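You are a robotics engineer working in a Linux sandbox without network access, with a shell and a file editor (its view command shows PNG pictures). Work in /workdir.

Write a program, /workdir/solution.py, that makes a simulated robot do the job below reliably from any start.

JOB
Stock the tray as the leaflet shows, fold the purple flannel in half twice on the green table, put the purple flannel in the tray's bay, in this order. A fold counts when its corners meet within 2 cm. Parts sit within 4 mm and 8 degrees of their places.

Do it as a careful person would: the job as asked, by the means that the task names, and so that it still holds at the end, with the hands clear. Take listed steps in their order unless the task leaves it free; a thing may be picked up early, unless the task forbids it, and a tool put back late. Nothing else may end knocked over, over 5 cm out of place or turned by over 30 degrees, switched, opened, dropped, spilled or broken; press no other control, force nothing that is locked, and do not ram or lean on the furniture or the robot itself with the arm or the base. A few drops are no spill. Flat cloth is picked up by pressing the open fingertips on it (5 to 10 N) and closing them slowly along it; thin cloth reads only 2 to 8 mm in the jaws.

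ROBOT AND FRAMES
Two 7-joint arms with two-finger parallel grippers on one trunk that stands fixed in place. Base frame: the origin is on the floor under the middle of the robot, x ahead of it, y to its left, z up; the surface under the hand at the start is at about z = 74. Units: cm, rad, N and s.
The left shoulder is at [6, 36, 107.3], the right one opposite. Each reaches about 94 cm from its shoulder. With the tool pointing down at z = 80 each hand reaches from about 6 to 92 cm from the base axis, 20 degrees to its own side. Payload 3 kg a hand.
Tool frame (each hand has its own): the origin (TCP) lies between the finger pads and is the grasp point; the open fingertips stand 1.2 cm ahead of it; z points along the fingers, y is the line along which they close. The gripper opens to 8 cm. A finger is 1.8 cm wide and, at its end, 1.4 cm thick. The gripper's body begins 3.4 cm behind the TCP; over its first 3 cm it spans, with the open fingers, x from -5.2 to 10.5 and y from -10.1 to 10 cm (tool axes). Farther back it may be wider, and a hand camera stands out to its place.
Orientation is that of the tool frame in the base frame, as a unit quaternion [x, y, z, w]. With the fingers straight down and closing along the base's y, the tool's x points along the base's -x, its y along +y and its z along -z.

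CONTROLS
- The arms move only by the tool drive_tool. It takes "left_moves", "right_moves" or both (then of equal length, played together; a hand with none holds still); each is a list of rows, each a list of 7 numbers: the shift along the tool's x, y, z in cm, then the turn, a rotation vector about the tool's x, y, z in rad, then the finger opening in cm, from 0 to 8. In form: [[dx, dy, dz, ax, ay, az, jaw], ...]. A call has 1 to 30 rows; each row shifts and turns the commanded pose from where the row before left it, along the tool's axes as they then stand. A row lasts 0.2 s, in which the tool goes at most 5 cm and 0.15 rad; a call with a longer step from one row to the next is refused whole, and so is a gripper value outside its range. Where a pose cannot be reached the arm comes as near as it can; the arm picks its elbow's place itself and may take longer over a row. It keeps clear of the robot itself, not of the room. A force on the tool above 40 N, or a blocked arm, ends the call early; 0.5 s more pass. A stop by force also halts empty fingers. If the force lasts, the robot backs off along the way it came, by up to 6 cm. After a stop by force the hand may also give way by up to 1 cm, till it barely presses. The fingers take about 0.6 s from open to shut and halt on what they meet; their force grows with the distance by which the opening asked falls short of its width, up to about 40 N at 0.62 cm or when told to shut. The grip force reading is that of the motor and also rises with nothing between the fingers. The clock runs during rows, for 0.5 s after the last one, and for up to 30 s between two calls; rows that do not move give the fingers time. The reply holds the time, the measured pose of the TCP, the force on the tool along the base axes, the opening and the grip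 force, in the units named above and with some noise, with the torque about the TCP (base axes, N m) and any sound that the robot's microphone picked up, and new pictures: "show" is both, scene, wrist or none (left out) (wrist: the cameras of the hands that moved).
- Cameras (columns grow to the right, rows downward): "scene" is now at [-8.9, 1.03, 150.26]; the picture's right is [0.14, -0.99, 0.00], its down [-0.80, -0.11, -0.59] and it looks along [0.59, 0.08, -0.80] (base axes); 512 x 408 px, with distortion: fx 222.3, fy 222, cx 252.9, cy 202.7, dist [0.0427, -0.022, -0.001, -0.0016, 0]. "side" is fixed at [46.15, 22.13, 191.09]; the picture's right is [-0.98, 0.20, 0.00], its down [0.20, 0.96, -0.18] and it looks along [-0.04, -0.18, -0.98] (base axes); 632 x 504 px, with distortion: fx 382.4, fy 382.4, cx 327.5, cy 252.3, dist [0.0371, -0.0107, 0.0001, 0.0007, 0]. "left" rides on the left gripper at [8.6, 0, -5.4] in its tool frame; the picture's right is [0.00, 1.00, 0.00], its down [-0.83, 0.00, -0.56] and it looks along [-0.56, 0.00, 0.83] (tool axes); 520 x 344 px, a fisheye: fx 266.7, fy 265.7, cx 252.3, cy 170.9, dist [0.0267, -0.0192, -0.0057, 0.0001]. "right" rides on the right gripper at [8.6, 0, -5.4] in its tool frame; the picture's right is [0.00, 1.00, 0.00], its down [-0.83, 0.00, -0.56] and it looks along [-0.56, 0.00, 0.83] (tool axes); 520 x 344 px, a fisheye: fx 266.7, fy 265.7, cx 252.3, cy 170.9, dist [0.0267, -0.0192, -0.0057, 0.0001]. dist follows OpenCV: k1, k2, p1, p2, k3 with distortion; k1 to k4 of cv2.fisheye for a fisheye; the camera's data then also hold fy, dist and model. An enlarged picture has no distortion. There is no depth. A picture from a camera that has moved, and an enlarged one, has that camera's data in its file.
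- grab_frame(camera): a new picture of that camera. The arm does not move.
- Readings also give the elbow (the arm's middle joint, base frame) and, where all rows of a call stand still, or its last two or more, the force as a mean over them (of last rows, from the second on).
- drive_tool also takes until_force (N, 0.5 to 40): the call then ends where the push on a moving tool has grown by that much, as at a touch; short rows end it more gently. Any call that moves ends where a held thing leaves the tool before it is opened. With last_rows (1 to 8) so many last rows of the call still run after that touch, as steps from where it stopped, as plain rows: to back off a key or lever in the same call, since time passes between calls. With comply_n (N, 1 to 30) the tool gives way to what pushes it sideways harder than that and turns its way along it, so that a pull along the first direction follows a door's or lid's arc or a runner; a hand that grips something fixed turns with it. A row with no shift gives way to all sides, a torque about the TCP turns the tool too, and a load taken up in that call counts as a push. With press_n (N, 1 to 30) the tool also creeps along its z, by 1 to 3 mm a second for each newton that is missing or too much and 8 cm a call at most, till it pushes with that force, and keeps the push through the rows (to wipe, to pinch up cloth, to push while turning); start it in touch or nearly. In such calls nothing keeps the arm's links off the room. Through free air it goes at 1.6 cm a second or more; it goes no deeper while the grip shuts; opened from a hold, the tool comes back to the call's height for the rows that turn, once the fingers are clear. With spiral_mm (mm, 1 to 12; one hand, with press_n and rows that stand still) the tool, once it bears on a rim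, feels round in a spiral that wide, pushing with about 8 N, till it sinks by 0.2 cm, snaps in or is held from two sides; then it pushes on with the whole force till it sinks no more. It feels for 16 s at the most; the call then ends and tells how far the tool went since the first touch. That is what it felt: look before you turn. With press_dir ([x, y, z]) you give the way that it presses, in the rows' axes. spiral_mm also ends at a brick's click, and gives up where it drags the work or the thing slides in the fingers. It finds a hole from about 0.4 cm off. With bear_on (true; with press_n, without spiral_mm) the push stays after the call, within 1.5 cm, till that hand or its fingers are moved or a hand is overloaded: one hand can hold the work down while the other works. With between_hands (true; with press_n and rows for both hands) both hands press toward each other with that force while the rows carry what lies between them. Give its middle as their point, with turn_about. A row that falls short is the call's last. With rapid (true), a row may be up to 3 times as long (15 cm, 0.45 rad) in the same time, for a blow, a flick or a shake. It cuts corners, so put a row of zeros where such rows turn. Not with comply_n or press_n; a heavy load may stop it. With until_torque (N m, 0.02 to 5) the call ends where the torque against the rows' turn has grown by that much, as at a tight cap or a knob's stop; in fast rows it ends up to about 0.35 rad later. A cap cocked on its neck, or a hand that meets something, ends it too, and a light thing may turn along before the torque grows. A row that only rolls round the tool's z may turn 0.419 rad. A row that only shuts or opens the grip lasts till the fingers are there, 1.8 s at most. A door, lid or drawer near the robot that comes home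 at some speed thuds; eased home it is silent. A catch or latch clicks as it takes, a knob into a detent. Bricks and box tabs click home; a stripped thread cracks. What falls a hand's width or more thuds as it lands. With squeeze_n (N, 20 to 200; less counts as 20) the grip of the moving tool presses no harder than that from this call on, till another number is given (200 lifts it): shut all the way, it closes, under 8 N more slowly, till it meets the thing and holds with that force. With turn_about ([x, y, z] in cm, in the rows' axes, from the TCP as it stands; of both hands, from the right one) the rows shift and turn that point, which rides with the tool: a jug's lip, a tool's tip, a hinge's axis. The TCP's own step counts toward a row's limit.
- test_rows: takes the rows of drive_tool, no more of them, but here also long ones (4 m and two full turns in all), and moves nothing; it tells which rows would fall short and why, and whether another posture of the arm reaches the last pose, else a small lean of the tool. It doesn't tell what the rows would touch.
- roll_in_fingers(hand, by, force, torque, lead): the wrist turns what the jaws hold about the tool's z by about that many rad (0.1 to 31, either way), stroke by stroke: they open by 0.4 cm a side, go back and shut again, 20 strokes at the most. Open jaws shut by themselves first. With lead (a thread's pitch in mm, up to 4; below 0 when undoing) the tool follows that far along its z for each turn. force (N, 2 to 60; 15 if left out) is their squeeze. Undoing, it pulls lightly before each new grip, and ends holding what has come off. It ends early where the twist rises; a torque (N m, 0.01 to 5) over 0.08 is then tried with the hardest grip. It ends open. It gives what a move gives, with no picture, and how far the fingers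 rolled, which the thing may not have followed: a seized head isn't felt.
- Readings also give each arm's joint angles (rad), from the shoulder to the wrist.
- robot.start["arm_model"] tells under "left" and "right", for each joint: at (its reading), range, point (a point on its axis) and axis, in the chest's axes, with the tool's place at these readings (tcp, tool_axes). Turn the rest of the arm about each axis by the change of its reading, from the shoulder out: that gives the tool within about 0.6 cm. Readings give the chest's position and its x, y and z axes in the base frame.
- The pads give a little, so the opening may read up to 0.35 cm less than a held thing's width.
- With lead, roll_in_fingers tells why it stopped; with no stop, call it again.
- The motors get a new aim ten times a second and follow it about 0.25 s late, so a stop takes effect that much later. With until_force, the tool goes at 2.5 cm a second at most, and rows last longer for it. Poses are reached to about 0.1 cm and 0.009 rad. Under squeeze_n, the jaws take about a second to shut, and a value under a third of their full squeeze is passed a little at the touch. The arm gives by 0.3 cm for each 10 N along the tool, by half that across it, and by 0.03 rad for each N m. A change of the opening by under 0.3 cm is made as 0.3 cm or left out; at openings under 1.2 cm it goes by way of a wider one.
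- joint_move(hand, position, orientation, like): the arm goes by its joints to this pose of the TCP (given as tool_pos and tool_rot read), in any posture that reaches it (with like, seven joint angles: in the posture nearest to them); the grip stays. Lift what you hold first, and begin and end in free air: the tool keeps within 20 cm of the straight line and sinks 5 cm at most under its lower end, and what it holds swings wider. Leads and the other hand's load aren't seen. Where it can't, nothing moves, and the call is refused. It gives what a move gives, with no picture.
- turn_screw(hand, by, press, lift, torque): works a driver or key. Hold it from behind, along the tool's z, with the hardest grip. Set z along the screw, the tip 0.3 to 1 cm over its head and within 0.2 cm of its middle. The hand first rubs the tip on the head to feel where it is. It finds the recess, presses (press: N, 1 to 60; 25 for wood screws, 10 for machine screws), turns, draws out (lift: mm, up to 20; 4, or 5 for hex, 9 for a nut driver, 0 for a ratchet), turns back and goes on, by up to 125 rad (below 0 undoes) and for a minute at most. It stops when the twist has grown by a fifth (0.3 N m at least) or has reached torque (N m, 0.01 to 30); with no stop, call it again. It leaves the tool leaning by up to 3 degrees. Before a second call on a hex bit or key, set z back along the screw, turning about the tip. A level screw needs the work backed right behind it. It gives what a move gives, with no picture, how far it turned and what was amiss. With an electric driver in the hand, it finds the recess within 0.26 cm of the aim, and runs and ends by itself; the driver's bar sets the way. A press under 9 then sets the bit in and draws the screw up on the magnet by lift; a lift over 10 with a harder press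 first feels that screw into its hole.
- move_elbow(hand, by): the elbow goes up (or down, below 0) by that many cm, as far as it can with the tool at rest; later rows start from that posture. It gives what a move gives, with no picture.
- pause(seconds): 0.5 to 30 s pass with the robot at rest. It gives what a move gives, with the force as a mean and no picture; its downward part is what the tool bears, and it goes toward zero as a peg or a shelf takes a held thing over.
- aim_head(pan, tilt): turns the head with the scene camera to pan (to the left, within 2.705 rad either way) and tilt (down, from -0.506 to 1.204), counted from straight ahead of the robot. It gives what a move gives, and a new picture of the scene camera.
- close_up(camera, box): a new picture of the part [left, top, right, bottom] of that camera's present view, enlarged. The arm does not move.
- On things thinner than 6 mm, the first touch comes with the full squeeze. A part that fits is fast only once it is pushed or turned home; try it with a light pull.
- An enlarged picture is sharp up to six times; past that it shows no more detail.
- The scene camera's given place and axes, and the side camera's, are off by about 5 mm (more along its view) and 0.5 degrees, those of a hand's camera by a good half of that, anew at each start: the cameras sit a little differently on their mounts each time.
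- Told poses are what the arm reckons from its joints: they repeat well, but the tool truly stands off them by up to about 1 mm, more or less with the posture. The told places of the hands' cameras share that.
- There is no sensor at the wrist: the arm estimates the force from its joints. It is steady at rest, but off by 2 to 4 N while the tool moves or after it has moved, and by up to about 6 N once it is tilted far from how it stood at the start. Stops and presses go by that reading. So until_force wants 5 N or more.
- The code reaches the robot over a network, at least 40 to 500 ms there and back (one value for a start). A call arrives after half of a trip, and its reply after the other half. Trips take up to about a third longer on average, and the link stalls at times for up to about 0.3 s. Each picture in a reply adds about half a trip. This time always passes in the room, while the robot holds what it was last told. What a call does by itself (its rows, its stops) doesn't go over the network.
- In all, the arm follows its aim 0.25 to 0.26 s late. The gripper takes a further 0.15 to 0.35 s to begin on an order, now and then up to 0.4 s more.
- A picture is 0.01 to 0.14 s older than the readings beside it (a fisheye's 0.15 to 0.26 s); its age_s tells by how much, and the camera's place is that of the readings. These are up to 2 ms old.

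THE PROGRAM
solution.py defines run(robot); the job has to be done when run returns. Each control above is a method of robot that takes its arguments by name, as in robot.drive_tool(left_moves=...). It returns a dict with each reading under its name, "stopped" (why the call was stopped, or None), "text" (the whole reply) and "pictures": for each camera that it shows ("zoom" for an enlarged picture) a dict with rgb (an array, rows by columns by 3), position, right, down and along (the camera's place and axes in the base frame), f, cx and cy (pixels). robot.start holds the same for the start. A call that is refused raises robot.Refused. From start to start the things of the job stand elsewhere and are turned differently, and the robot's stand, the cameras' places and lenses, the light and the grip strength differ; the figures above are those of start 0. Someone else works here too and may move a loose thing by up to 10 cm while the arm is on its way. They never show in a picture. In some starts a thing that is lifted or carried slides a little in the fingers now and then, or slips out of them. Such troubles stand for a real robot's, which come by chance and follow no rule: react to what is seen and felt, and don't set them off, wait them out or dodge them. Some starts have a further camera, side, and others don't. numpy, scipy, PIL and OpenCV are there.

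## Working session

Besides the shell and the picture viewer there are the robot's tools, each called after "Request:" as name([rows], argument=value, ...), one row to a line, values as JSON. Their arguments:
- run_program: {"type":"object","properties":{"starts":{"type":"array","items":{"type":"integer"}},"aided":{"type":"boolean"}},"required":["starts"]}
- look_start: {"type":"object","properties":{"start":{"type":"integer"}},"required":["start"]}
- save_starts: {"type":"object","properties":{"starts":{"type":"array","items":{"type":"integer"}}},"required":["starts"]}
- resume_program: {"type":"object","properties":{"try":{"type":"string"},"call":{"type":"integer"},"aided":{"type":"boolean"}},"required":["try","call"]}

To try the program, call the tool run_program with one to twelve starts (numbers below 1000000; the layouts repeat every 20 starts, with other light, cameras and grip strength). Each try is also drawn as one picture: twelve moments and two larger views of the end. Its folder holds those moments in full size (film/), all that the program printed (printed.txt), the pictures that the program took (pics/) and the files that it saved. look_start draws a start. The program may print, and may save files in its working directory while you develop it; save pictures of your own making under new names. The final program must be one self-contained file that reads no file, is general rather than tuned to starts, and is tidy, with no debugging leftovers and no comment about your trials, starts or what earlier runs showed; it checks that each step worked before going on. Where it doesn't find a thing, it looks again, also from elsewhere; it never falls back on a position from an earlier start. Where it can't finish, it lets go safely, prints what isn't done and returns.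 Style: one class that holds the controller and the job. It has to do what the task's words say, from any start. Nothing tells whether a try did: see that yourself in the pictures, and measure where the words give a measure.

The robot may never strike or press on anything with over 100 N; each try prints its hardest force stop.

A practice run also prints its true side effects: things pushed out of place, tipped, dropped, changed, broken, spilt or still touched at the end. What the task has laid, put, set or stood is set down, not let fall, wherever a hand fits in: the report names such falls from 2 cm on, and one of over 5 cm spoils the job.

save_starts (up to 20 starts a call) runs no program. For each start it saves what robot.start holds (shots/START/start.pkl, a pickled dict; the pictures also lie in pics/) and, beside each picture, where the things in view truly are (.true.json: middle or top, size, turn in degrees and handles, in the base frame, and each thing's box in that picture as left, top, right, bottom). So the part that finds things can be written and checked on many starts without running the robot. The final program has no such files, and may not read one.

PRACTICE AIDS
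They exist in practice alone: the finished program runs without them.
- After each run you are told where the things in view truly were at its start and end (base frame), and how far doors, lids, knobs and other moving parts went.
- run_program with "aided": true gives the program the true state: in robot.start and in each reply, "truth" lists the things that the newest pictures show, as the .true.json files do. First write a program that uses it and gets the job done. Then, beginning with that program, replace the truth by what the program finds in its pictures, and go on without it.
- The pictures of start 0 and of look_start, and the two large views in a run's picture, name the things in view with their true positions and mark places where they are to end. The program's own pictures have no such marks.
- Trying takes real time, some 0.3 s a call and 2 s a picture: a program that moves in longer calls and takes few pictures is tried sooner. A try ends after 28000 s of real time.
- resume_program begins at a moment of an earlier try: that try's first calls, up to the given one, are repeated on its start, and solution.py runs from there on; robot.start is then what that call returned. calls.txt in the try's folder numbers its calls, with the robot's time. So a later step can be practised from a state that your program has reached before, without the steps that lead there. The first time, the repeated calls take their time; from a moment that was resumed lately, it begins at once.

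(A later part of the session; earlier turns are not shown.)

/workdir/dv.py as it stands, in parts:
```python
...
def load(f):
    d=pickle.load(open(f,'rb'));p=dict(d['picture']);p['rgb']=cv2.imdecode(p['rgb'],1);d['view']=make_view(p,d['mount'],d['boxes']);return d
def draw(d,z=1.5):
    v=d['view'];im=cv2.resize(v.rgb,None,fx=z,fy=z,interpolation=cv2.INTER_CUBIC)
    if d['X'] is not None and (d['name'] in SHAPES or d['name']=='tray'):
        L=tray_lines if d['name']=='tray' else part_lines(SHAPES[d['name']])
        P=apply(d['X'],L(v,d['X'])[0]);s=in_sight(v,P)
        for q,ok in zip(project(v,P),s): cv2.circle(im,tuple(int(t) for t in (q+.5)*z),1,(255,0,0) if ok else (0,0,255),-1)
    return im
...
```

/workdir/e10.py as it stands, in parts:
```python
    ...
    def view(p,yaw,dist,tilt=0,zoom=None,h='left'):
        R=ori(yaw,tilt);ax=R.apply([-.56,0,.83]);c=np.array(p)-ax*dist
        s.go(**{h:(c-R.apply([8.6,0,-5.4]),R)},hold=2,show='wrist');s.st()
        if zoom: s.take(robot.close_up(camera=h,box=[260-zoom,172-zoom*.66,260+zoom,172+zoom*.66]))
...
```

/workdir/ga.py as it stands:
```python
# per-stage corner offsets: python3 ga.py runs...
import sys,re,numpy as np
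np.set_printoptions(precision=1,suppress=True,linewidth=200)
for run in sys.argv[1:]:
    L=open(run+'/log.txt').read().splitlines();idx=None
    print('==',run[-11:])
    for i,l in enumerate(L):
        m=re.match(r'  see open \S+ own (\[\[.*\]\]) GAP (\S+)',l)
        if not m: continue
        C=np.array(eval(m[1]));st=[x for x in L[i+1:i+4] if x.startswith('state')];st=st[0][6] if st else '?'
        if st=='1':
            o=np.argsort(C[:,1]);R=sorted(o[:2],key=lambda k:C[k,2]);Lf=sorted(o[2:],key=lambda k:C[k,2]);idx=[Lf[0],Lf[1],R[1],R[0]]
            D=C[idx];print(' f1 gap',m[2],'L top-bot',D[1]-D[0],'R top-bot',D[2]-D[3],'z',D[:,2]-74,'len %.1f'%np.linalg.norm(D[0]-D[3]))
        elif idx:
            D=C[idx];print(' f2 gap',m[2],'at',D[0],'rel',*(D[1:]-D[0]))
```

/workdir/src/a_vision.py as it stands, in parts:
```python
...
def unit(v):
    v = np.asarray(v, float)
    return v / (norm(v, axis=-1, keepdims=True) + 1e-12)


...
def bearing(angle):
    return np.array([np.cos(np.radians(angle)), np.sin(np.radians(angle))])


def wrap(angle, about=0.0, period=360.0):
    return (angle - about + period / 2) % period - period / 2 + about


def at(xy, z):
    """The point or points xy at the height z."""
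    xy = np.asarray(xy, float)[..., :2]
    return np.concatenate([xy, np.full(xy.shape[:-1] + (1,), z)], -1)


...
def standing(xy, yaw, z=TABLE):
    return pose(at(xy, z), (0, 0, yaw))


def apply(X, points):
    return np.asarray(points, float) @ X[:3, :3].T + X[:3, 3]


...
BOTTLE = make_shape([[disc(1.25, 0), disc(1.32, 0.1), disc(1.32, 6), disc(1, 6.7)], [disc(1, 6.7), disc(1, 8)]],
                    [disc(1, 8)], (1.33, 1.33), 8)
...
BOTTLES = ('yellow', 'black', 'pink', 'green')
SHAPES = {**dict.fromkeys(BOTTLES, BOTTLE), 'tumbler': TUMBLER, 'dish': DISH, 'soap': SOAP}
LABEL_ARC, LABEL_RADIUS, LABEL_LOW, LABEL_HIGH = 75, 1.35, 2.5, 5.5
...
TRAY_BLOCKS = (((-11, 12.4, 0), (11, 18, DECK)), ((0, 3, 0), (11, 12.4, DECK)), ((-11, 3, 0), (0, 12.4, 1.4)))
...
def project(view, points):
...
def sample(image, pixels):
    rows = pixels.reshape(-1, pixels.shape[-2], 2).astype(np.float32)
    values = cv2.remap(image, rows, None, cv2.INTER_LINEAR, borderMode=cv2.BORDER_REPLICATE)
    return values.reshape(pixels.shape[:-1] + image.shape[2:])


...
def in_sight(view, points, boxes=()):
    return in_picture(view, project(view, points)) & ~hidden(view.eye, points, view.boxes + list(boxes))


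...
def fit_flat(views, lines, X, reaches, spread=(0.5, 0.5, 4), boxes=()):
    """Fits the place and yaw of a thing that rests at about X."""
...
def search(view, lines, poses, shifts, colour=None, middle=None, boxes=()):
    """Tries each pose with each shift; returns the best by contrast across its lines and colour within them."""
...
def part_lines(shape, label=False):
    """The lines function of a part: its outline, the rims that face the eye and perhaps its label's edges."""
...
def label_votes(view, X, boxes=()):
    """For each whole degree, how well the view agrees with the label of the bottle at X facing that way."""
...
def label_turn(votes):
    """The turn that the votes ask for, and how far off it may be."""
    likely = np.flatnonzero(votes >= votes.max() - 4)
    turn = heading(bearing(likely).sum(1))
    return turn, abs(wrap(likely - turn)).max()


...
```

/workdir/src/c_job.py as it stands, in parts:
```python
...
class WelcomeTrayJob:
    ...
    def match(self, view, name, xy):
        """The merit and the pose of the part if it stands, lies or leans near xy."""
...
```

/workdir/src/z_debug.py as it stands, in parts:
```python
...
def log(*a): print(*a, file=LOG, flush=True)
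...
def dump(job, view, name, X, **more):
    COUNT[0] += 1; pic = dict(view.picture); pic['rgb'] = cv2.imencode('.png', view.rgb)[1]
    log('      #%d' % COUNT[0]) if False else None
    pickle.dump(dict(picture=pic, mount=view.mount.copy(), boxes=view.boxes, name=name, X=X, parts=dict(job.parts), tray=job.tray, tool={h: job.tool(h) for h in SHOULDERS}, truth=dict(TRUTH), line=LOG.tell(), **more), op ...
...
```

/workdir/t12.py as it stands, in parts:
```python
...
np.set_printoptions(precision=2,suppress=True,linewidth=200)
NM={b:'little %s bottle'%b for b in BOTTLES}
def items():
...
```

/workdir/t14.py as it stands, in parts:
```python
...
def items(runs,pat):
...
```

```bash
cd /workdir; awk '/^green t 325/{f=1} f' runs/026_start69/log.txt | head -32 | cut -c1-150; python3 ga.py runs/026_start*
```

```text
green t 325.5
  plan cost 2.6 pitch 0 yaw -150 place yaw 30
  sight green 0.78 E[-0.07 -0.08  0.  ] y1 t0/0
  plan cost 2.3 pitch 0 yaw 31 place yaw 30
  sight green 0.83 E[-0.04 -0.02  0.  ] y-1 t0/0
  held 0.62 0.63 0.49 dev [ 0.11 -0.07 -0.18][-0.  1. -1.] E[-0.09 -0.06  0.12] y-1 t1/0
  label turn -17 doubt 9 E[-0.    0.02  0.  ] y-19 t0/0
  grip 2.6 45.2
  held 0.66 0.66 0.55 dev [ 0.07  0.01 -0.12][-0.  1.  1.] E[-0.03  0.05  0.09] y-19 t1/0
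  tray 1.00 E[0.02 0.02 0.  ] y0 t0/0
  down (0, 0) above 0.08 [-0.5, 0.2, 0.0]
  tray 0.63 E[ 0.06 -0.    0.  ] y0 t0/0
  sight green 0.86 E[-0.01 -0.01  0.  ] y-1 t0/0
  check [-0.07  0.03  0.  ] turn 18.7 doubt 14
FINAL yellow [-0.1  0.   0. ] yaw -2.0 tilt 0
FINAL black [ 0.  -0.1  0. ] yaw 1.0 tilt 0
FINAL pink [-0.1  0.   0. ] yaw -1.0 tilt 0
FINAL green [-0.1  0.   0. ] yaw 20.0 tilt 0
FINAL tumbler [-0.   0.1  0. ] yaw 231.0 tilt 0
FINAL dish [ 0.1  -0.02  0.  ] yaw 0.0 tilt 0
FINAL soap [ 0.   -0.02  0.  ] yaw 181.0 tilt 0
calibrate right [-0.24 -0.32 -1.01 -0.16  0.05  0.37] 0.79 E[ 0.06 -0.    0.  ] y0 t0/0
  untangle left [0.635, 0.316, -0.916, 2.112, 0.332, 0.867, -1.004] [-0.25  0.3   0.    2.    0.    1.2  -0.77]
  see open 0.38 own [[58.8, -29.4, 74.3], [51.1, -43.1, 74.4], [58.0, -41.6, 77.9], [75.5, -30.3, 74.3]]
state 0 t 407.1 area 333 [25.62 16.88] fill 0.77
  hover open 0.38 own [[58.8, -29.4, 74.3], [51.1, -43.1, 74.4], [58.0, -41.6, 77.9], [75.5, -30.3, 74.3]]
    joints right [0.14, 0.206, -0.262, 2.515, 0.124, 0.435, 0.569]
    changed 0.01
    press [0.3, 2.1, 8.0]
    pinch 1 0.55
  drag [ 50.84 -43.79] flaw 1.0 to [ 61.5 -72. ] turn 67  
  see open 0.63 own [[50.6, -50.0, 74.3], [61.5, -73.4, 75.1], [70.0, -62.5, 74.3], [65.0, -39.1, 74.3]]
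== 026_start62
 f1 gap 0.82 L top-bot [ 0.5 -0.5  2. ] R top-bot [0.2 0.8 0.5] z [0.3 2.3 0.8 0.3] len 29.7
 f2 gap 1.57 at [38.4  1.6 74.3] rel [ 0.  -0.2  0.6] [0.7 1.2 2.2] [0.3 0.1 2.4]
 f2 gap 1.57 at [38.4  1.6 74.3] rel [ 0.  -0.2  0.6] [0.7 1.2 2.2] [0.3 0.1 2.4]
 f2 gap 1.84 at [41.   0.6 74.3] rel [0.2 0.1 0.6] [0.7 1.3 2.1] [-0.2 -0.3  2.3]
 f2 gap 1.62 at [43.1  2.2 74.3] rel [0.3 0.1 0.5] [0.7 1.4 1.3] [ 0.1 -0.1  1.8]
 f2 gap 2.91 at [38.9 -0.1 74.3] rel [1.7 0.8 0.5] [2.2 1.9 1.5] [1.8 0.  1.8]
 f2 gap 2.64 at [41.   2.  74.3] rel [1.1 0.5 0.6] [2.1 1.6 1.5] [1.7 0.2 1.9]
 f2 gap 2.64 at [39.9  3.  74.3] rel [1.1 0.5 0.6] [2.1 1.6 1.5] [1.6 0.2 1.9]
 f2 gap 1.43 at [54.4 27.6 74.9] rel [0.4 0.5 0.5] [0.7 1.2 1.3] [ 0.4 -0.2  1.8]
== 026_start63
 f1 gap 1.12 L top-bot [0.  0.3 0.6] R top-bot [0.5 1.  0.5] z [0.3 0.9 0.8 0.3] len 29.4
 f2 gap 1.30 at [38.4  7.5 74.3] rel [-0.1  0.4  0.5] [0.  1.3 2.5] [0.6 0.5 2.2]
 f2 gap 1.30 at [38.4  7.5 74.3] rel [-0.1  0.4  0.5] [0.  1.3 2.5] [0.6 0.5 2.2]
 f2 gap 1.63 at [40.3  6.9 74.3] rel [-0.8  0.5  0.3] [-0.8  1.3  1.4] [0.3 0.1 2.1]
 f2 gap 1.56 at [40.2  7.2 74.3] rel [-1.1  0.5  0.2] [-1.1  1.1  1.1] [-0.2 -0.1  2. ]
 f2 gap 1.78 at [41.4  7.4 74.3] rel [-1.2  0.6  0. ] [-1.4  1.1  1. ] [-1.1 -0.2  2. ]
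 f2 gap 2.97 at [39.3  5.5 74.3] rel [-1.   2.1  0. ] [-2.1  2.1  0.5] [-0.6  1.7  1.7]
 f2 gap 2.97 at [38.1  4.8 74.3] rel [-1.   2.1  0. ] [-2.1  2.1  0.5] [-0.6  1.7  1.7]
 f2 gap 2.78 at [50.5 31.8 74.9] rel [-0.9  1.6  0. ] [-2.4  1.4  0.5] [-1.   1.1  1.9]
== 026_start64
 f1 gap 0.41 L top-bot [0.2 0.  1.9] R top-bot [-0.1  0.4  1. ] z [0.3 2.2 1.3 0.3] len 29.6
 f2 gap 1.84 at [37.4  6.8 74.3] rel [-0.1  0.2  0.6] [-0.7  1.7  0.6] [-0.6  0.4  2.1]
 f2 gap 1.84 at [37.4  6.8 74.3] rel [-0.1  0.2  0.6] [-0.7  1.7  0.6] [-0.6  0.4  2.1]
 f2 gap 1.99 at [38.9  5.2 74.3] rel [0.  0.4 1.4] [-0.6  1.9  1.9] [-0.4  0.4  2.8]
 f2 gap 2.60 at [39.   5.  74.3] rel [0.5 1.  0.5] [-0.1  2.6  0.3] [0.1 1.6 1.5]
 f2 gap 3.41 at [39.1  5.5 74.3] rel [0.5 1.7 0.2] [0.2 3.4 0.1] [-0.2  2.1  1.3]
 f2 gap 2.83 at [39.1  4.  74.3] rel [0.3 1.5 0.3] [-0.4  2.8  0.3] [-0.4  1.6  1.3]
 f2 gap 2.71 at [40.5  4.2 74.3] rel [0.5 1.3 0.2] [-0.2  2.7  0.1] [-0.4  1.4  1.2]
 f2 gap 3.07 at [49.3 29.7 74.9] rel [-0.2  1.4  1. ] [-1.   2.9  0.9] [-0.9  1.6  2.4]
== 026_start65
 f1 gap 1.06 L top-bot [0.3 0.2 0.5] R top-bot [-0.7  0.8  0.4] z [0.3 0.8 0.7 0.3] len 29.5
 f2 gap 1.30 at [37.  -2.  74.3] rel [0.2 0.2 0.5] [0.4 0.6 1.7] [ 0.9 -0.6  2.8]
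 f2 gap 1.30 at [37.  -2.  74.3] rel [0.2 0.2 0.5] [0.4 0.6 1.7] [ 0.9 -0.6  2.8]
 f2 gap 1.70 at [39.3 -4.  74.3] rel [-1.   1.2  1. ] [-0.4  1.4  2.7] [-0.5 -0.3  3.3]
 f2 gap 2.69 at [37.5 -2.6 74.3] rel [ 0.8 -0.9  0.6] [ 1.1 -0.5  1.5] [ 1.  -2.5  2.5]
 f2 gap 2.69 at [35.8 -4.5 74.3] rel [ 1.4 -0.3  0.6] [1.6 0.1 1.5] [ 1.9 -1.9  2.3]
 f2 gap 2.44 at [38.8 -2.3 76. ] rel [ 1.  -0.4  0.8] [1.5 0.  1.9] [ 1.4 -2.   2.9]
 f2 gap 2.25 at [38.7 -0.3 75.2] rel [ 0.8 -0.5  0.8] [ 1.1 -0.2  1.9] [ 0.8 -2.1  2.9]
 f2 gap 3.76 at [46.8 22.1 76.2] rel [ 2.7  1.3 -0.3] [3.3 1.8 0.5] [3.6 0.3 2.5]
== 026_start66
 f1 gap 0.85 L top-bot [ 0.  -0.1  1.8] R top-bot [-0.6  0.6  0.3] z [0.3 2.1 0.6 0.3] len 29.6
 f2 gap 2.20 at [39.6  7.  74.3] rel [-0.2 -0.1  0.6] [-0.2  2.1  1.3] [0.5 0.6 1.8]
 f2 gap 2.20 at [39.6  7.  74.3] rel [-0.2 -0.1  0.6] [-0.2  2.1  1.3] [0.5 0.6 1.8]
 f2 gap 3.28 at [39.1  4.6 74.3] rel [2.2 0.6 0.6] [2.  2.6 1.3] [2.  0.8 2. ]
 f2 gap 3.33 at [42.5  7.3 74.3] rel [2.  0.  0.5] [2.8 1.8 1. ] [2.  0.3 1.7]
 f2 gap 3.41 at [42.   5.8 74.3] rel [ 0.2 -1.   0.6] [0.4 2.4 0.6] [-0.3  0.8  1.6]
 f2 gap 12.18 at [43.3 -6.  74.3] rel [-3.3  8.7  0.2] [-3.4 11.7  0.7] [-3.7 10.1  1.4]
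 f2 gap 12.18 at [44.2 -7.2 74.4] rel [-3.7  8.6  0.1] [-4.  11.5  0.6] [-4.2 10.   1.2]
 f2 gap 23.66 at [58.2  9.5 74.4] rel [-3.9 20.5  0.7] [-4.1 23.3  0.6] [-4.2 21.6  1.9]
== 026_start67
 f1 gap 1.49 L top-bot [0.6 1.  0. ] R top-bot [-0.5  1.4  0.5] z [0.3 0.3 0.8 0.3] len 29.3
 f2 gap 1.12 at [40.2  5.7 74.3] rel [0.5 1.  0. ] [0.  0.7 2.3] [0.9 0.3 3.3]
 f2 gap 1.12 at [40.2  5.7 74.3] rel [0.5 1.  0. ] [0.  0.7 2.3] [0.9 0.3 3.3]
 f2 gap 1.50 at [41.   1.3 74.3] rel [1.1 0.5 0.5] [-0.1  1.4  1.1] [1.  1.  2.8]
 f2 gap 1.22 at [43.6  1.6 74.3] rel [0.3 0.3 0.5] [-0.5  1.1  0.8] [0.2 1.2 2.9]
 f2 gap 5.66 at [38.3 -3.  74.4] rel [ 3.8  4.2 -0.1] [ 1.4  4.7 -0.1] [1.9 4.8 1.8]
 f2 gap 7.76 at [38.5 -3.6 74.4] rel [ 5.   5.2 -0.1] [ 3.7  6.  -0.1] [4.8 6.1 2.1]
 f2 gap 7.68 at [37.7 -5.  74.4] rel [ 4.8  5.5 -0.1] [ 3.4  6.3 -0.1] [4.4 6.3 2.1]
 f2 gap 21.56 at [55.2  6.6 74.9] rel [ 0.3 -0.6 -0.6] [ 1.4 18.1  0. ] [ 2.9 20.8  0.8]
== 026_start68
 f1 gap 1.35 L top-bot [0.3 0.  0.5] R top-bot [-0.9  1.   0.2] z [0.3 0.8 0.6 0.4] len 29.7
 f2 gap 1.20 at [40.4 -6.4 74.3] rel [0.2 0.  0.5] [-0.3  0.6  2.7] [ 0.5 -0.3  3. ]
 f2 gap 1.20 at [40.4 -6.4 74.3] rel [0.2 0.  0.5] [-0.3  0.6  2.7] [ 0.5 -0.3  3. ]
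 f2 gap 2.06 at [39.6 -9.8 74.3] rel [0.2 1.3 0. ] [-0.2  1.8  1.4] [0.8 0.  2.3]
 f2 gap 1.90 at [41.4 -9.2 74.3] rel [-0.2  1.3  0.1] [-0.1  1.9  1.3] [1.  0.4 3. ]
 f2 gap 7.53 at [ 39.6 -13.7  74.3] rel [3.8 5.3 0. ] [2.2 7.2 0.7] [2.7 5.3 2.1]
 f2 gap 11.55 at [ 40.6 -18.3  74.3] rel [ 1.9 10.7  0. ] [ 2.4 11.3  0.5] [2.8 9.5 2.6]
 f2 gap 11.55 at [ 40.6 -18.3  74.3] rel [ 1.9 10.7  0. ] [ 2.4 11.3  0.5] [2.8 9.5 2.6]
 f2 gap 11.55 at [ 40.6 -18.3  74.3] rel [ 1.9 10.7  0. ] [ 2.4 11.3  0.5] [2.8 9.5 2.6]
== 026_start69
== 026_start70
 f1 gap 2.90 L top-bot [-2.9  0.1  2.1] R top-bot [-2.1  1.1  2.8] z [0.3 2.4 3.1 0.3] len 29.5
== 026_start71
 f1 gap 1.12 L top-bot [ 1.  -0.5  1.7] R top-bot [0.6 0.5 0.5] z [0.3 2.  0.8 0.3] len 29.7
 f2 gap 2.31 at [43.6 -8.7 74.3] rel [ 0.6 -0.3  0.6] [0.8 2.  1.9] [-0.1  0.1  1.8]
 f2 gap 2.31 at [43.6 -8.7 74.3] rel [ 0.6 -0.3  0.6] [0.8 2.  1.9] [-0.1  0.1  1.8]
 f2 gap 2.38 at [46.9 -8.4 74.3] rel [ 0.  -0.5  0.6] [0.6 1.8 1.8] [-0.4  0.3  2. ]
 f2 gap 2.90 at [44.1 -9.7 74.3] rel [ 1.9 -0.1  0.7] [2.1 2.  2. ] [ 1.  -0.1  2. ]
 f2 gap 4.66 at [ 45.3 -12.2  74.3] rel [1.5 1.4 0.4] [1.8 4.3 1.1] [1.  3.8 1.5]
 f2 gap 9.02 at [ 45.4 -16.5  74.3] rel [2.3 5.9 0.1] [2.  8.8 1.3] [1.5 8.4 1.9]
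 f2 gap 9.01 at [ 45.5 -18.   74.3] rel [1.7 6.1 0. ] [1.4 8.9 0.4] [1.  8.5 0.9]
 f2 gap 25.16 at [62.3 -6.8 74.3] rel [-1.1 22.7  1.8] [-1.3 24.9  1.3] [-1.7 25.1  2.6]
== 026_start72
 f1 gap 1.24 L top-bot [-0.7 -0.7  0.2] R top-bot [0.3 1.2 1.4] z [0.6 0.8 1.7 0.3] len 30.1
 f2 gap 1.90 at [39.6 -4.9 74.4] rel [-0.7 -0.7  0. ] [-0.1  1.1  0.1] [-0.7  0.1  2.9]
 f2 gap 1.90 at [39.6 -4.9 74.4] rel [-0.7 -0.7  0. ] [-0.1  1.1  0.1] [-0.7  0.1  2.9]
 f2 gap 1.53 at [42.7 -8.1 74.7] rel [ 0.2 -0.3 -0.4] [0.5 1.2 0.4] [0.1 0.3 2.7]
 f2 gap 1.51 at [41.4 -7.9 74.7] rel [ 0.5  0.3 -0.4] [0.2 1.5 0.3] [-0.3  0.7  2. ]
 f2 gap 5.40 at [41.4 -6.3 74.3] rel [-2.9 -3.2  0. ] [0.5 1.  0.1] [0.4 0.1 1.6]
 f2 gap 4.30 at [43.5 -7.8 74.3] rel [-2.  -2.6  0.1] [0.5 0.9 0.1] [0.7 0.3 1.8]
 f2 gap 4.38 at [42.2 -8.5 74.3] rel [-2.  -2.7  0. ] [0.5 0.9 0.2] [0.6 0.2 1.7]
 f2 gap 4.25 at [55.6 17.4 74.9] rel [-1.8 -3.   0. ] [0.3 0.7 0.2] [0.4 0.2 2.1]
== 026_start73
 f1 gap 0.42 L top-bot [-0.3 -0.1  0.5] R top-bot [-0.3  0.3  0.4] z [1.1 1.6 1.2 0.8] len 29.3
 f2 gap 2.02 at [36.9 -2.7 74.3] rel [-0.4 -0.1  0.5] [0.3 1.8 1.5] [0.2 0.3 2. ]
 f2 gap 2.02 at [36.9 -2.7 74.3] rel [-0.4 -0.1  0.5] [0.3 1.8 1.5] [0.2 0.3 2. ]
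 f2 gap 4.20 at [39.  -6.1 74.3] rel [0.3 2.5 0. ] [0.1 4.2 0.7] [-0.4  3.1  1.3]
 f2 gap 3.51 at [38.5 -5.2 74.3] rel [0.5 1.6 0.3] [0.2 3.5 0.9] [-0.6  2.4  1.5]
 f2 gap 3.76 at [41.6 -4.5 74.3] rel [-0.4  1.3  0.1] [-2.4  2.9  0.4] [-2.9  2.   0.8]
 f2 gap 2.91 at [40.4 -4.  74.3] rel [0.2 0.9 0.4] [-0.8  2.8  1.2] [-2.   1.2  1.6]
 f2 gap 2.91 at [41.9 -3.8 74.3] rel [0.2 0.9 0.4] [-0.8  2.8  1.1] [-2.   1.3  1.5]
 f2 gap 25.15 at [50.3 -2.1 74.4] rel [-5.7 21.8  0.5] [-5.7 24.5  0.5] [-6.8 22.   1.2]
```

```bash
cd /workdir; cat > t21.py <<'E'
import glob,re,numpy as np,sys
A=[];B=[]
for f in sorted(glob.glob('runs/02[4-6]_*/log.txt')):
    L=open(f).read().splitlines();cur=None;last=None
    for i,l in enumerate(L):
        m=re.match(r'(\w+) t \S+$',l)
        if m: cur=m[1]
        m=re.match(r'  label turn (\S+) doubt (\S+) .* y(\S+) t',l)
        if m: A.append((float(m[1]),float(m[2]),float(m[3]),f[5:16]))
        m=re.match(r'  check .* turn (\S+) doubt (\S+)',l)
        if m and cur in('pink','green','black','yellow') and 'tray' in L[i-2] and cur in L[i-1]:
            e=re.search(r' y(\S+) t',L[i-1]);B.append((float(m[1]),float(m[2]),float(e[1])))
print(len(A),'big turns',[a for a in A if abs(a[0])>6 or abs(a[2])>3])
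B=np.array(B);print(len(B),'doubt pct',np.percentile(B[:,1],[10,50,90]),'turn>6:',B[abs(B[:,0])>6].tolist())
E
python3 t21.py; python3 - <<'E'
import pickle,glob
f=sorted(glob.glob('/workdir/runs/026_start62/d*.pkl'))[-1]
print(pickle.load(open(f,'rb'))['truth']['purple flannel'])
E
```

```text
110 big turns [(15.0, 5.0, 18.0, '025_start50'), (-3.0, 5.0, -4.0, '025_start50'), (4.0, 8.0, -10.0, '025_start51'), (23.0, 11.0, 25.0, '025_start52'), (3.0, 2.0, 4.0, '025_start52'), (25.0, 4.0, 28.0, '025_start52'), (4.0, 3.0, 4.0, '025_start54'), (2.0, 2.0, 4.0, '025_start55'), (-3.0, 3.0, -5.0, '025_start56'), (2.0, 3.0, 4.0, '025_start60'), (-2.0, 2.0, -4.0, '025_start61'), (136.0, 34.0, 138.0, '026_start64'), (-17.0, 9.0, -19.0, '026_start69'), (-13.0, 8.0, -13.0, '026_start71'), (10.0, 10.0, 12.0, '026_start73')]
105 doubt pct [12. 13. 14.] turn>6: [[9.9, 25.0, 30.0], [6.1, 24.0, -4.0], [-28.2, 26.0, -30.0], [-28.7, 26.0, -30.0], [26.4, 28.0, 26.0], [27.3, 29.0, 28.0], [-179.8, 92.0, -178.0], [-175.5, 90.0, -174.0], [18.7, 14.0, -1.0], [-23.3, 34.0, -21.0]]
{'name': 'purple flannel', 'centre': [60.8, 20.3, 76.1], 'corners': [[68.1, 26.2, 75.4], [55.1, 28.8, 76.2], [53.8, 13.4, 75.7], [68.3, 13.1, 75.8]], 'top_z': 78.5, 'own_corners': [[54.8, 27.4, 76.7], [55.1, 28.8, 76.2], [54.8, 28.1, 75.4], [54.4, 27.6, 74.9]], 'lies_open': 0.25}
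```

```bash
cd /workdir; for s in 64 69 71 73; do grep -n -B8 -A1 -E 'label turn (136|-17|-13|10) ' runs/026_start$s/log.txt | grep -E ' t [0-9]|label turn|plan' | cut -c1-90; done; python3 - <<'E'
from dv import *
out=[]
for s,pat in((69,b'label turn -17'),(71,b'label turn -13'),(73,b'label turn 10'),(64,b'label turn 136')):
    run='runs/026_start%d'%s;L=open(run+'/log.txt','rb').read();p=L.find(pat)
    fs=[f for f in sorted(glob.glob(run+'/d*.pkl')) if pickle.load(open(f,'rb'))['line']<=p]
    d=load(fs[-1]);out.append(draw(d,1.3))
cv2.imwrite('v/a.png',np.vstack([np.hstack(out[:2]),np.hstack(out[2:])])[...,::-1])
E
```

```text
41-pink t 95.0
42-  plan cost 2.0 pitch 0 yaw -28 place yaw -30
44-  plan cost 2.0 pitch 0 yaw 3 place yaw -30
47:  label turn 136 doubt 34 E[-0.19 -0.04  0.  ] y138 t0/0
48-green t 107.0
145-green t 325.5
146-  plan cost 2.6 pitch 0 yaw -150 place yaw 30
148-  plan cost 2.3 pitch 0 yaw 31 place yaw 30
151:  label turn -17 doubt 9 E[-0.    0.02  0.  ] y-19 t0/0
141-green t 267.0
142-  plan cost 2.5 pitch 0 yaw -150 place yaw 30
144-  plan cost 2.4 pitch 0 yaw 29 place yaw 30
147:  label turn -13 doubt 8 E[0.   0.07 0.  ] y-13 t0/0
42-green t 101.5
43-  plan cost 2.2 pitch 0 yaw -69 place yaw -40
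45-  plan cost 2.6 pitch 0 yaw 62 place yaw -50
47-  plan cost 3.0 pitch 0 yaw 61 place yaw -80
50:  label turn 10 doubt 10 E[0.36 1.3  0.  ] y12 t0/0
```

View /workdir/v/a.png

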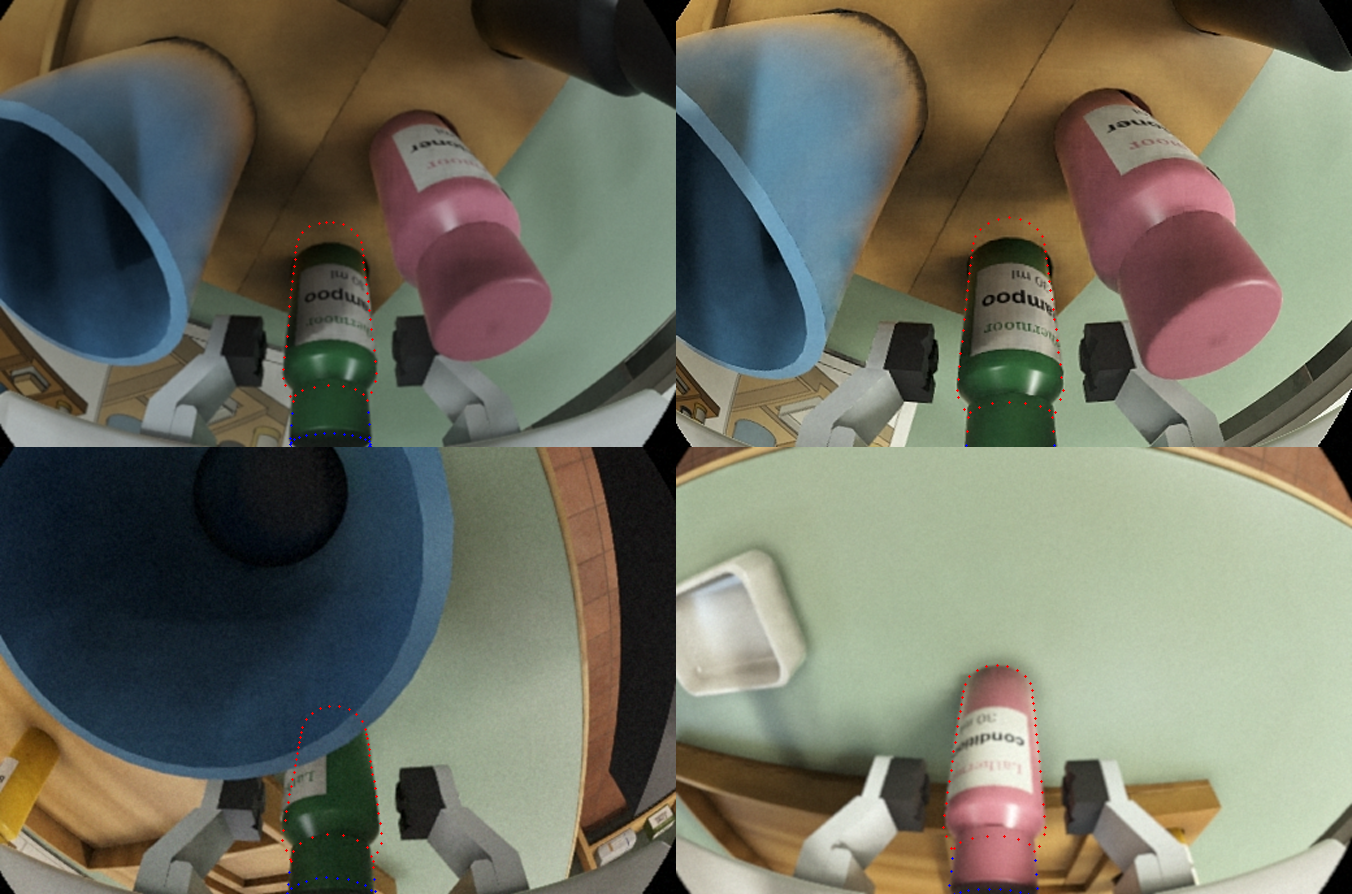

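```bash
cd /workdir; cat > t22.py <<'E'
from dv import *
np.set_printoptions(precision=2,suppress=True,linewidth=220)
for s,pat,name in((69,b'label turn -17','green'),(71,b'label turn -13','green'),(64,b'label turn 136','pink')):
    run='runs/026_start%d'%s;L=open(run+'/log.txt','rb').read();p=L.find(pat)
    fs=[f for f in sorted(glob.glob(run+'/d*.pkl')) if pickle.load(open(f,'rb'))['line']<=p]
    d=load(fs[-1]);v=d['view'];t=d['truth']['little %s bottle'%name];z=d['parts'][name][2,3]
    X=standing(d['X'][:2,3],t['yaw']-90,z);print(s,'z',z,t['centre'],d['X'][:3,3])
    angles=np.arange(-120,121,10.);around=LABEL_RADIUS*bearing(angles).T
    def band(h):
        P=apply(X,np.stack([at(around,z) for z in h]));return np.median(sample(v.tone,project(v,P)),axis=0)
    rays=apply(inv(X),v.eye)-at(around,5);tw=(unit(around)*rays[:,:2]).sum(1)/norm(rays[:,:2],axis=1)
    print(angles[tw>.2]);print(tw[tw>.2]);print(band(np.linspace(4.4,5.3,10))[tw>.2].T);print(band(np.linspace(5.68,5.9,3))[tw>.2].T)
    boxes=[(Y,SHAPES[n].low,SHAPES[n].high) for n,Y in d['parts'].items() if n!=name]+[(d['tray'],*b) for b in TRAY_BLOCKS]
    print(label_turn(label_votes(v,X,boxes)),label_turn(label_votes(v,X)))
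E
python3 t22.py
```

```text
69 z 74.6 [73.6, 37.2, 78.6] [73.46 37.11 74.72]
[-40. -30. -20. -10.   0.  10.  20.  30.  40.  50.  60.  70.  80.  90.]
[0.2  0.38 0.54 0.7  0.82 0.92 0.98 1.   0.98 0.91 0.81 0.68 0.53 0.36]
[[0.67 0.68 0.7  0.72 0.7  0.63 0.59 0.56 0.54 0.51 0.47 0.41 0.3  0.35]
 [0.68 0.7  0.71 0.72 0.7  0.65 0.59 0.56 0.54 0.5  0.47 0.41 0.32 0.38]
 [0.65 0.67 0.69 0.7  0.68 0.62 0.57 0.54 0.51 0.48 0.44 0.38 0.26 0.33]]
[[0.48 0.43 0.41 0.42 0.4  0.38 0.37 0.37 0.36 0.37 0.35 0.33 0.32 0.36]
 [0.56 0.51 0.52 0.54 0.53 0.53 0.51 0.5  0.5  0.5  0.48 0.45 0.41 0.44]
 [0.49 0.44 0.43 0.44 0.42 0.41 0.4  0.39 0.39 0.39 0.38 0.35 0.33 0.37]]
(np.float64(-30.000000000000004), np.float64(10.0)) (np.float64(-30.000000000000004), np.float64(10.0))
71 z 74.6 [73.6, 32.2, 78.6] [73.47 32.23 74.75]
[-30. -20. -10.   0.  10.  20.  30.  40.  50.  60.  70.  80.  90.]
[0.34 0.51 0.67 0.8  0.91 0.97 1.   0.98 0.92 0.82 0.69 0.54 0.37]
[[0.77 0.81 0.85 0.81 0.74 0.71 0.67 0.65 0.62 0.57 0.5  0.34 0.37]
 [0.77 0.81 0.84 0.8  0.74 0.71 0.66 0.63 0.6  0.55 0.49 0.37 0.39]
 [0.72 0.76 0.79 0.76 0.69 0.66 0.61 0.58 0.55 0.51 0.45 0.29 0.33]]
[[0.44 0.43 0.45 0.45 0.44 0.43 0.42 0.41 0.38 0.38 0.36 0.33 0.34]
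 [0.55 0.57 0.61 0.6  0.59 0.58 0.57 0.55 0.52 0.5  0.46 0.42 0.43]
 [0.43 0.43 0.45 0.45 0.45 0.44 0.43 0.41 0.4  0.39 0.35 0.33 0.35]]
(np.float64(-19.500000000000004), np.float64(8.5)) (np.float64(-19.500000000000004), np.float64(8.5))
64 z 74.0 [38.2, 37.4, 78.0] [38.01 37.36 74.48]
[-90. -80. -70. -60. -50. -40. -30. -20. -10.   0.  10.  20.  30.  40.]
[0.34 0.51 0.67 0.8  0.91 0.97 1.   0.98 0.92 0.83 0.7  0.55 0.38 0.2 ]
[[0.89 0.92 0.98 0.98 0.98 0.97 0.96 0.94 0.91 0.86 0.78 0.74 0.72 0.69]
 [0.79 0.78 0.95 0.98 0.98 0.97 0.96 0.94 0.9  0.85 0.77 0.73 0.71 0.7 ]
 [0.77 0.78 0.92 0.96 0.95 0.94 0.93 0.91 0.86 0.8  0.73 0.68 0.67 0.64]]
[[0.89 0.93 0.98 0.98 0.98 0.97 0.95 0.94 0.91 0.84 0.77 0.73 0.71 0.67]
 [0.73 0.77 0.93 0.96 0.96 0.96 0.93 0.92 0.88 0.81 0.74 0.7  0.67 0.6 ]
 [0.72 0.78 0.91 0.93 0.93 0.93 0.91 0.88 0.85 0.77 0.7  0.66 0.64 0.56]]
(np.float64(151.0), np.float64(47.0)) (np.float64(151.0), np.float64(47.0))
```

```bash
cd /workdir; cat > t23.py <<'E'
from dv import *
import os
np.set_printoptions(precision=2,suppress=True,linewidth=220)
NM=lambda n:'little %s bottle'%n
def cases():
    for run in sorted(glob.glob('runs/02[3-6]_*')):
        L=open(run+'/log.txt','rb').read()
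        for f in sorted(glob.glob(run+'/d*.pkl')):
            d=pickle.load(open(f,'rb'))
            if d['name'] not in BOTTLES or d['X'] is None or NM(d['name']) not in d['truth']: continue
            line=L[:d['line']].decode().splitlines()[-1];nxt=L[d['line']:].decode().split('\n')[0]
            t=d['truth'][NM(d['name'])]
            if t['tilt']>2: continue
            if nxt.startswith('  label turn'): yield 'pick',f
            elif line.startswith('  sight'): yield ('check' if nxt.startswith('  check') else 'hover'),f
if not os.path.exists('lab_cases.pkl'): pickle.dump(list(cases()),open('lab_cases.pkl','wb'))
CS=pickle.load(open('lab_cases.pkl','rb'))
def bands(view,X,boxes):
    angles=np.arange(360.0);around=LABEL_RADIUS*bearing(angles).T
    def band(heights):
        points=apply(X,np.stack([at(around,z) for z in heights]))
        return np.median(sample(view.tone,project(view,points)),axis=0),in_sight(view,points,boxes).all(0)
    (paper,ps),(bare,bs)=band(np.linspace(4.4,5.3,10)),band(np.linspace(5.68,5.9,3))
    rays=apply(inv(X),view.eye)-at(around,5);toward=(unit(around)*rays[:,:2]).sum(1)
    return paper,bare,ps&bs&(toward>0.35*norm(rays[:,:2],axis=1))&(toward>0.2*norm(rays,axis=1))
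out=[]
for kind,f in CS:
    d=load(f);v=d['view'];name=d['name'];t=d['truth'][NM(name)]
    boxes=[(Y,SHAPES[n].low,SHAPES[n].high) for n,Y in d['parts'].items() if n!=name]+[(d['tray'],*b) for b in TRAY_BLOCKS]
    z=t['centre'][2]-4;X=standing(d['X'][:2,3],t['yaw']-90,z)
    X2=fit_flat([v],part_lines(BOTTLE),X,(5,4,3,2),(0.3,0.3,0.01),boxes)[0] if kind=='pick' else X
    out.append((kind,f,name,bands(v,X,boxes),bands(v,X2,boxes),X[:2,3]-t['centre'][:2],X2[:2,3]-t['centre'][:2]))
pickle.dump(out,open('lab_bands.pkl','wb'));print(len(out))
E
time python3 t23.py
```

```text
874
real	1m59.946s
user	1m57.648s
sys	0m1.285s
```

```bash
cd /workdir; cat > t24.py <<'E'
from dv import *
np.set_printoptions(precision=2,suppress=True,linewidth=220)
O=pickle.load(open('lab_bands.pkl','rb'));angles=np.arange(360.);M=np.where(abs(wrap(angles[:,None]-angles))<75,1,-1)
def v0(p,b,s):
    c=(p-b).max(1);return np.clip(2*c/max(0.07,0.55*np.percentile(c[s],90))-2,-1,1)*s
def vr(k,lo):
    def f(p,b,s):
        c=np.log(p/b).max(1);return np.clip(2*c/max(lo,k*np.percentile(c[s],90))-2,-1,1)*s
    return f
def vc(k,lo):
    def f(p,b,s):
        l=np.log(p/b);c=l.max(1)+np.ptp(l,axis=1);return np.clip(2*c/max(lo,k*np.percentile(c[s],90))-2,-1,1)*s
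    return f
P=[o for o in O if o[0]=='pick'];print('pos err',np.percentile([norm(o[5]) for o in P],[50,90,99]),np.percentile([norm(o[6]) for o in P],[50,90,99]))
for nm,f in [('v0',v0),('r.55',vr(.55,.13)),('r.45',vr(.45,.13)),('r.35',vr(.35,.13)),('r.45b',vr(.45,.1)),('c.5',vc(.5,.2)),('c.4',vc(.4,.2)),('c.4b',vc(.4,.15))]:
    for kind,j in(('pick',3),('pick',4),('hover',3),('check',3)):
        R=np.array([label_turn(M@f(*o[j])) for o in O if o[0]==kind and o[j][2].any()]);g=R[:,1]<12
        print('%-6s%-6s%d n%d sure %d'%(nm,kind,j,len(R),g.sum()),'err',np.percentile(abs(R[g,0]),[50,90,100]) if g.any() else '','>7:',(abs(R[g,0])>7).sum(),'outside doubt',(abs(R[:,0])>R[:,1]+8).sum())
E
python3 t24.py
```

```text
pos err [0.11 0.2  0.33] [0.12 0.26 0.49]
v0    pick  3 n108 sure 105 err [ 1.   2.5 30. ] >7: 2 outside doubt 4
v0    pick  4 n108 sure 97 err [ 1.5  3.2 91. ] >7: 4 outside doubt 12
v0    hover 3 n399 sure 285 err [ 1.5  3.  97.5] >7: 4 outside doubt 3
v0    check 3 n221 sure 173 err [ 1.5  5.  72. ] >7: 17 outside doubt 27
r.55  pick  3 n108 sure 104 err [ 1.5   3.35 87.5 ] >7: 4 outside doubt 6
r.55  pick  4 n108 sure 96 err [ 1.5   3.75 96.  ] >7: 4 outside doubt 11
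r.55  hover 3 n399 sure 287 err [ 1.5  4.  93.5] >7: 8 outside doubt 8
r.55  check 3 n221 sure 166 err [  2.    5.  106.5] >7: 11 outside doubt 35
r.45  pick  3 n108 sure 102 err [ 1.5  4.  87.5] >7: 3 outside doubt 5
r.45  pick  4 n108 sure 92 err [ 2.  5. 96.] >7: 2 outside doubt 10
r.45  hover 3 n399 sure 284 err [ 2.   5.  93.5] >7: 9 outside doubt 7
r.45  check 3 n221 sure 159 err [  2.5   5.5 106.5] >7: 7 outside doubt 29
r.35  pick  3 n108 sure 97 err [ 2.   5.5 87.5] >7: 3 outside doubt 7
r.35  pick  4 n108 sure 89 err [ 2.5  6.1 96. ] >7: 7 outside doubt 11
r.35  hover 3 n399 sure 280 err [ 2.5  6.  93.5] >7: 17 outside doubt 8
r.35  check 3 n221 sure 155 err [  3.5   7.  106.5] >7: 18 outside doubt 29
r.45b pick  3 n108 sure 103 err [ 1.5  4.  70.5] >7: 2 outside doubt 2
r.45b pick  4 n108 sure 94 err [  2.    5.  167.5] >7: 3 outside doubt 10
r.45b hover 3 n399 sure 290 err [  2.    5.  113.5] >7: 13 outside doubt 12
r.45b check 3 n221 sure 160 err [ 2.5  5.5 71. ] >7: 7 outside doubt 19
c.5   pick  3 n108 sure 102 err [1.5 3.5 8.5] >7: 1 outside doubt 3
c.5   pick  4 n108 sure 94 err [  1.5    4.35 168.  ] >7: 1 outside doubt 12
c.5   hover 3 n399 sure 282 err [  1.5   4.5 113. ] >7: 7 outside doubt 5
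c.5   check 3 n221 sure 152 err [ 2.5   5.45 73.5 ] >7: 6 outside doubt 17
c.4   pick  3 n108 sure 100 err [2.  4.5 8.5] >7: 2 outside doubt 5
c.4   pick  4 n108 sure 91 err [  2.5   5.5 168. ] >7: 2 outside doubt 12
c.4   hover 3 n399 sure 279 err [  2.5   6.  113. ] >7: 14 outside doubt 5
c.4   check 3 n221 sure 149 err [ 3.5  7.5 73.5] >7: 18 outside doubt 17
c.4b  pick  3 n108 sure 103 err [  2.    4.5 161. ] >7: 2 outside doubt 4
c.4b  pick  4 n108 sure 94 err [  2.5   6.  165.5] >7: 5 outside doubt 12
c.4b  hover 3 n399 sure 290 err [  2.5   6.5 125. ] >7: 24 outside doubt 15
c.4b  check 3 n221 sure 146 err [  4.    7.  144.5] >7: 16 outside doubt 5
```

```bash
cd /workdir; cat >> t24.py <<'E'
print()
def vd(k,lo,w):
    def f(p,b,s):
        l=np.log(p/b);c=(p-b).max(1)+w*np.ptp(l,axis=1);return np.clip(2*c/max(lo,k*np.percentile(c[s],90))-2,-1,1)*s
    return f
for nm,f in [('c.55',vc(.55,.2)),('c.55b',vc(.55,.15)),('d.3',vd(.55,.08,.3)),('d.6',vd(.55,.1,.6)),('d.6b',vd(.5,.1,.6)),('d1',vd(.5,.12,1))]:
    for kind,j in(('pick',3),('hover',3),('check',3)):
        Q=[o for o in O if o[0]==kind and o[j][2].any()]
        R=np.array([label_turn(M@f(*o[j])) for o in Q]);g=R[:,1]<12
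        print('%-6s%-6s%d n%d sure %d'%(nm,kind,j,len(R),g.sum()),'err',np.percentile(abs(R[g,0]),[50,90,100]) if g.any() else '','>7:',(abs(R[g,0])>7).sum(),'outside doubt',(abs(R[:,0])>R[:,1]+8).sum())
E
python3 t24.py | tail -18
```

```text
c.55  pick  3 n108 sure 103 err [1.5 3.  8.5] >7: 1 outside doubt 3
c.55  hover 3 n399 sure 285 err [  1.5   4.  113. ] >7: 7 outside doubt 7
c.55  check 3 n221 sure 156 err [ 2.25  4.5  73.5 ] >7: 6 outside doubt 20
c.55b pick  3 n108 sure 106 err [  1.5   3.  161. ] >7: 1 outside doubt 2
c.55b hover 3 n399 sure 298 err [  1.5   4.5 125. ] >7: 18 outside doubt 18
c.55b check 3 n221 sure 153 err [  2.    4.5 144.5] >7: 4 outside doubt 8
d.3   pick  3 n108 sure 105 err [ 1.   2.5 14.5] >7: 2 outside doubt 2
d.3   hover 3 n399 sure 289 err [  1.5   3.  113.5] >7: 6 outside doubt 6
d.3   check 3 n221 sure 162 err [ 2.  4. 66.] >7: 7 outside doubt 11
d.6   pick  3 n108 sure 105 err [1.  2.5 8. ] >7: 1 outside doubt 2
d.6   hover 3 n399 sure 285 err [  1.5   3.  116.5] >7: 5 outside doubt 5
d.6   check 3 n221 sure 159 err [  2.    4.  130.5] >7: 4 outside doubt 6
d.6b  pick  3 n108 sure 105 err [1. 3. 5.] >7: 0 outside doubt 2
d.6b  hover 3 n399 sure 284 err [  1.5   4.  116.5] >7: 5 outside doubt 5
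d.6b  check 3 n221 sure 155 err [  2.    4.5 130.5] >7: 3 outside doubt 4
d1    pick  3 n108 sure 106 err [  1.   3. 175.] >7: 1 outside doubt 2
d1    hover 3 n399 sure 289 err [  1.5   4.1 122. ] >7: 9 outside doubt 10
d1    check 3 n221 sure 152 err [  2.25   5.   146.5 ] >7: 5 outside doubt 5
```

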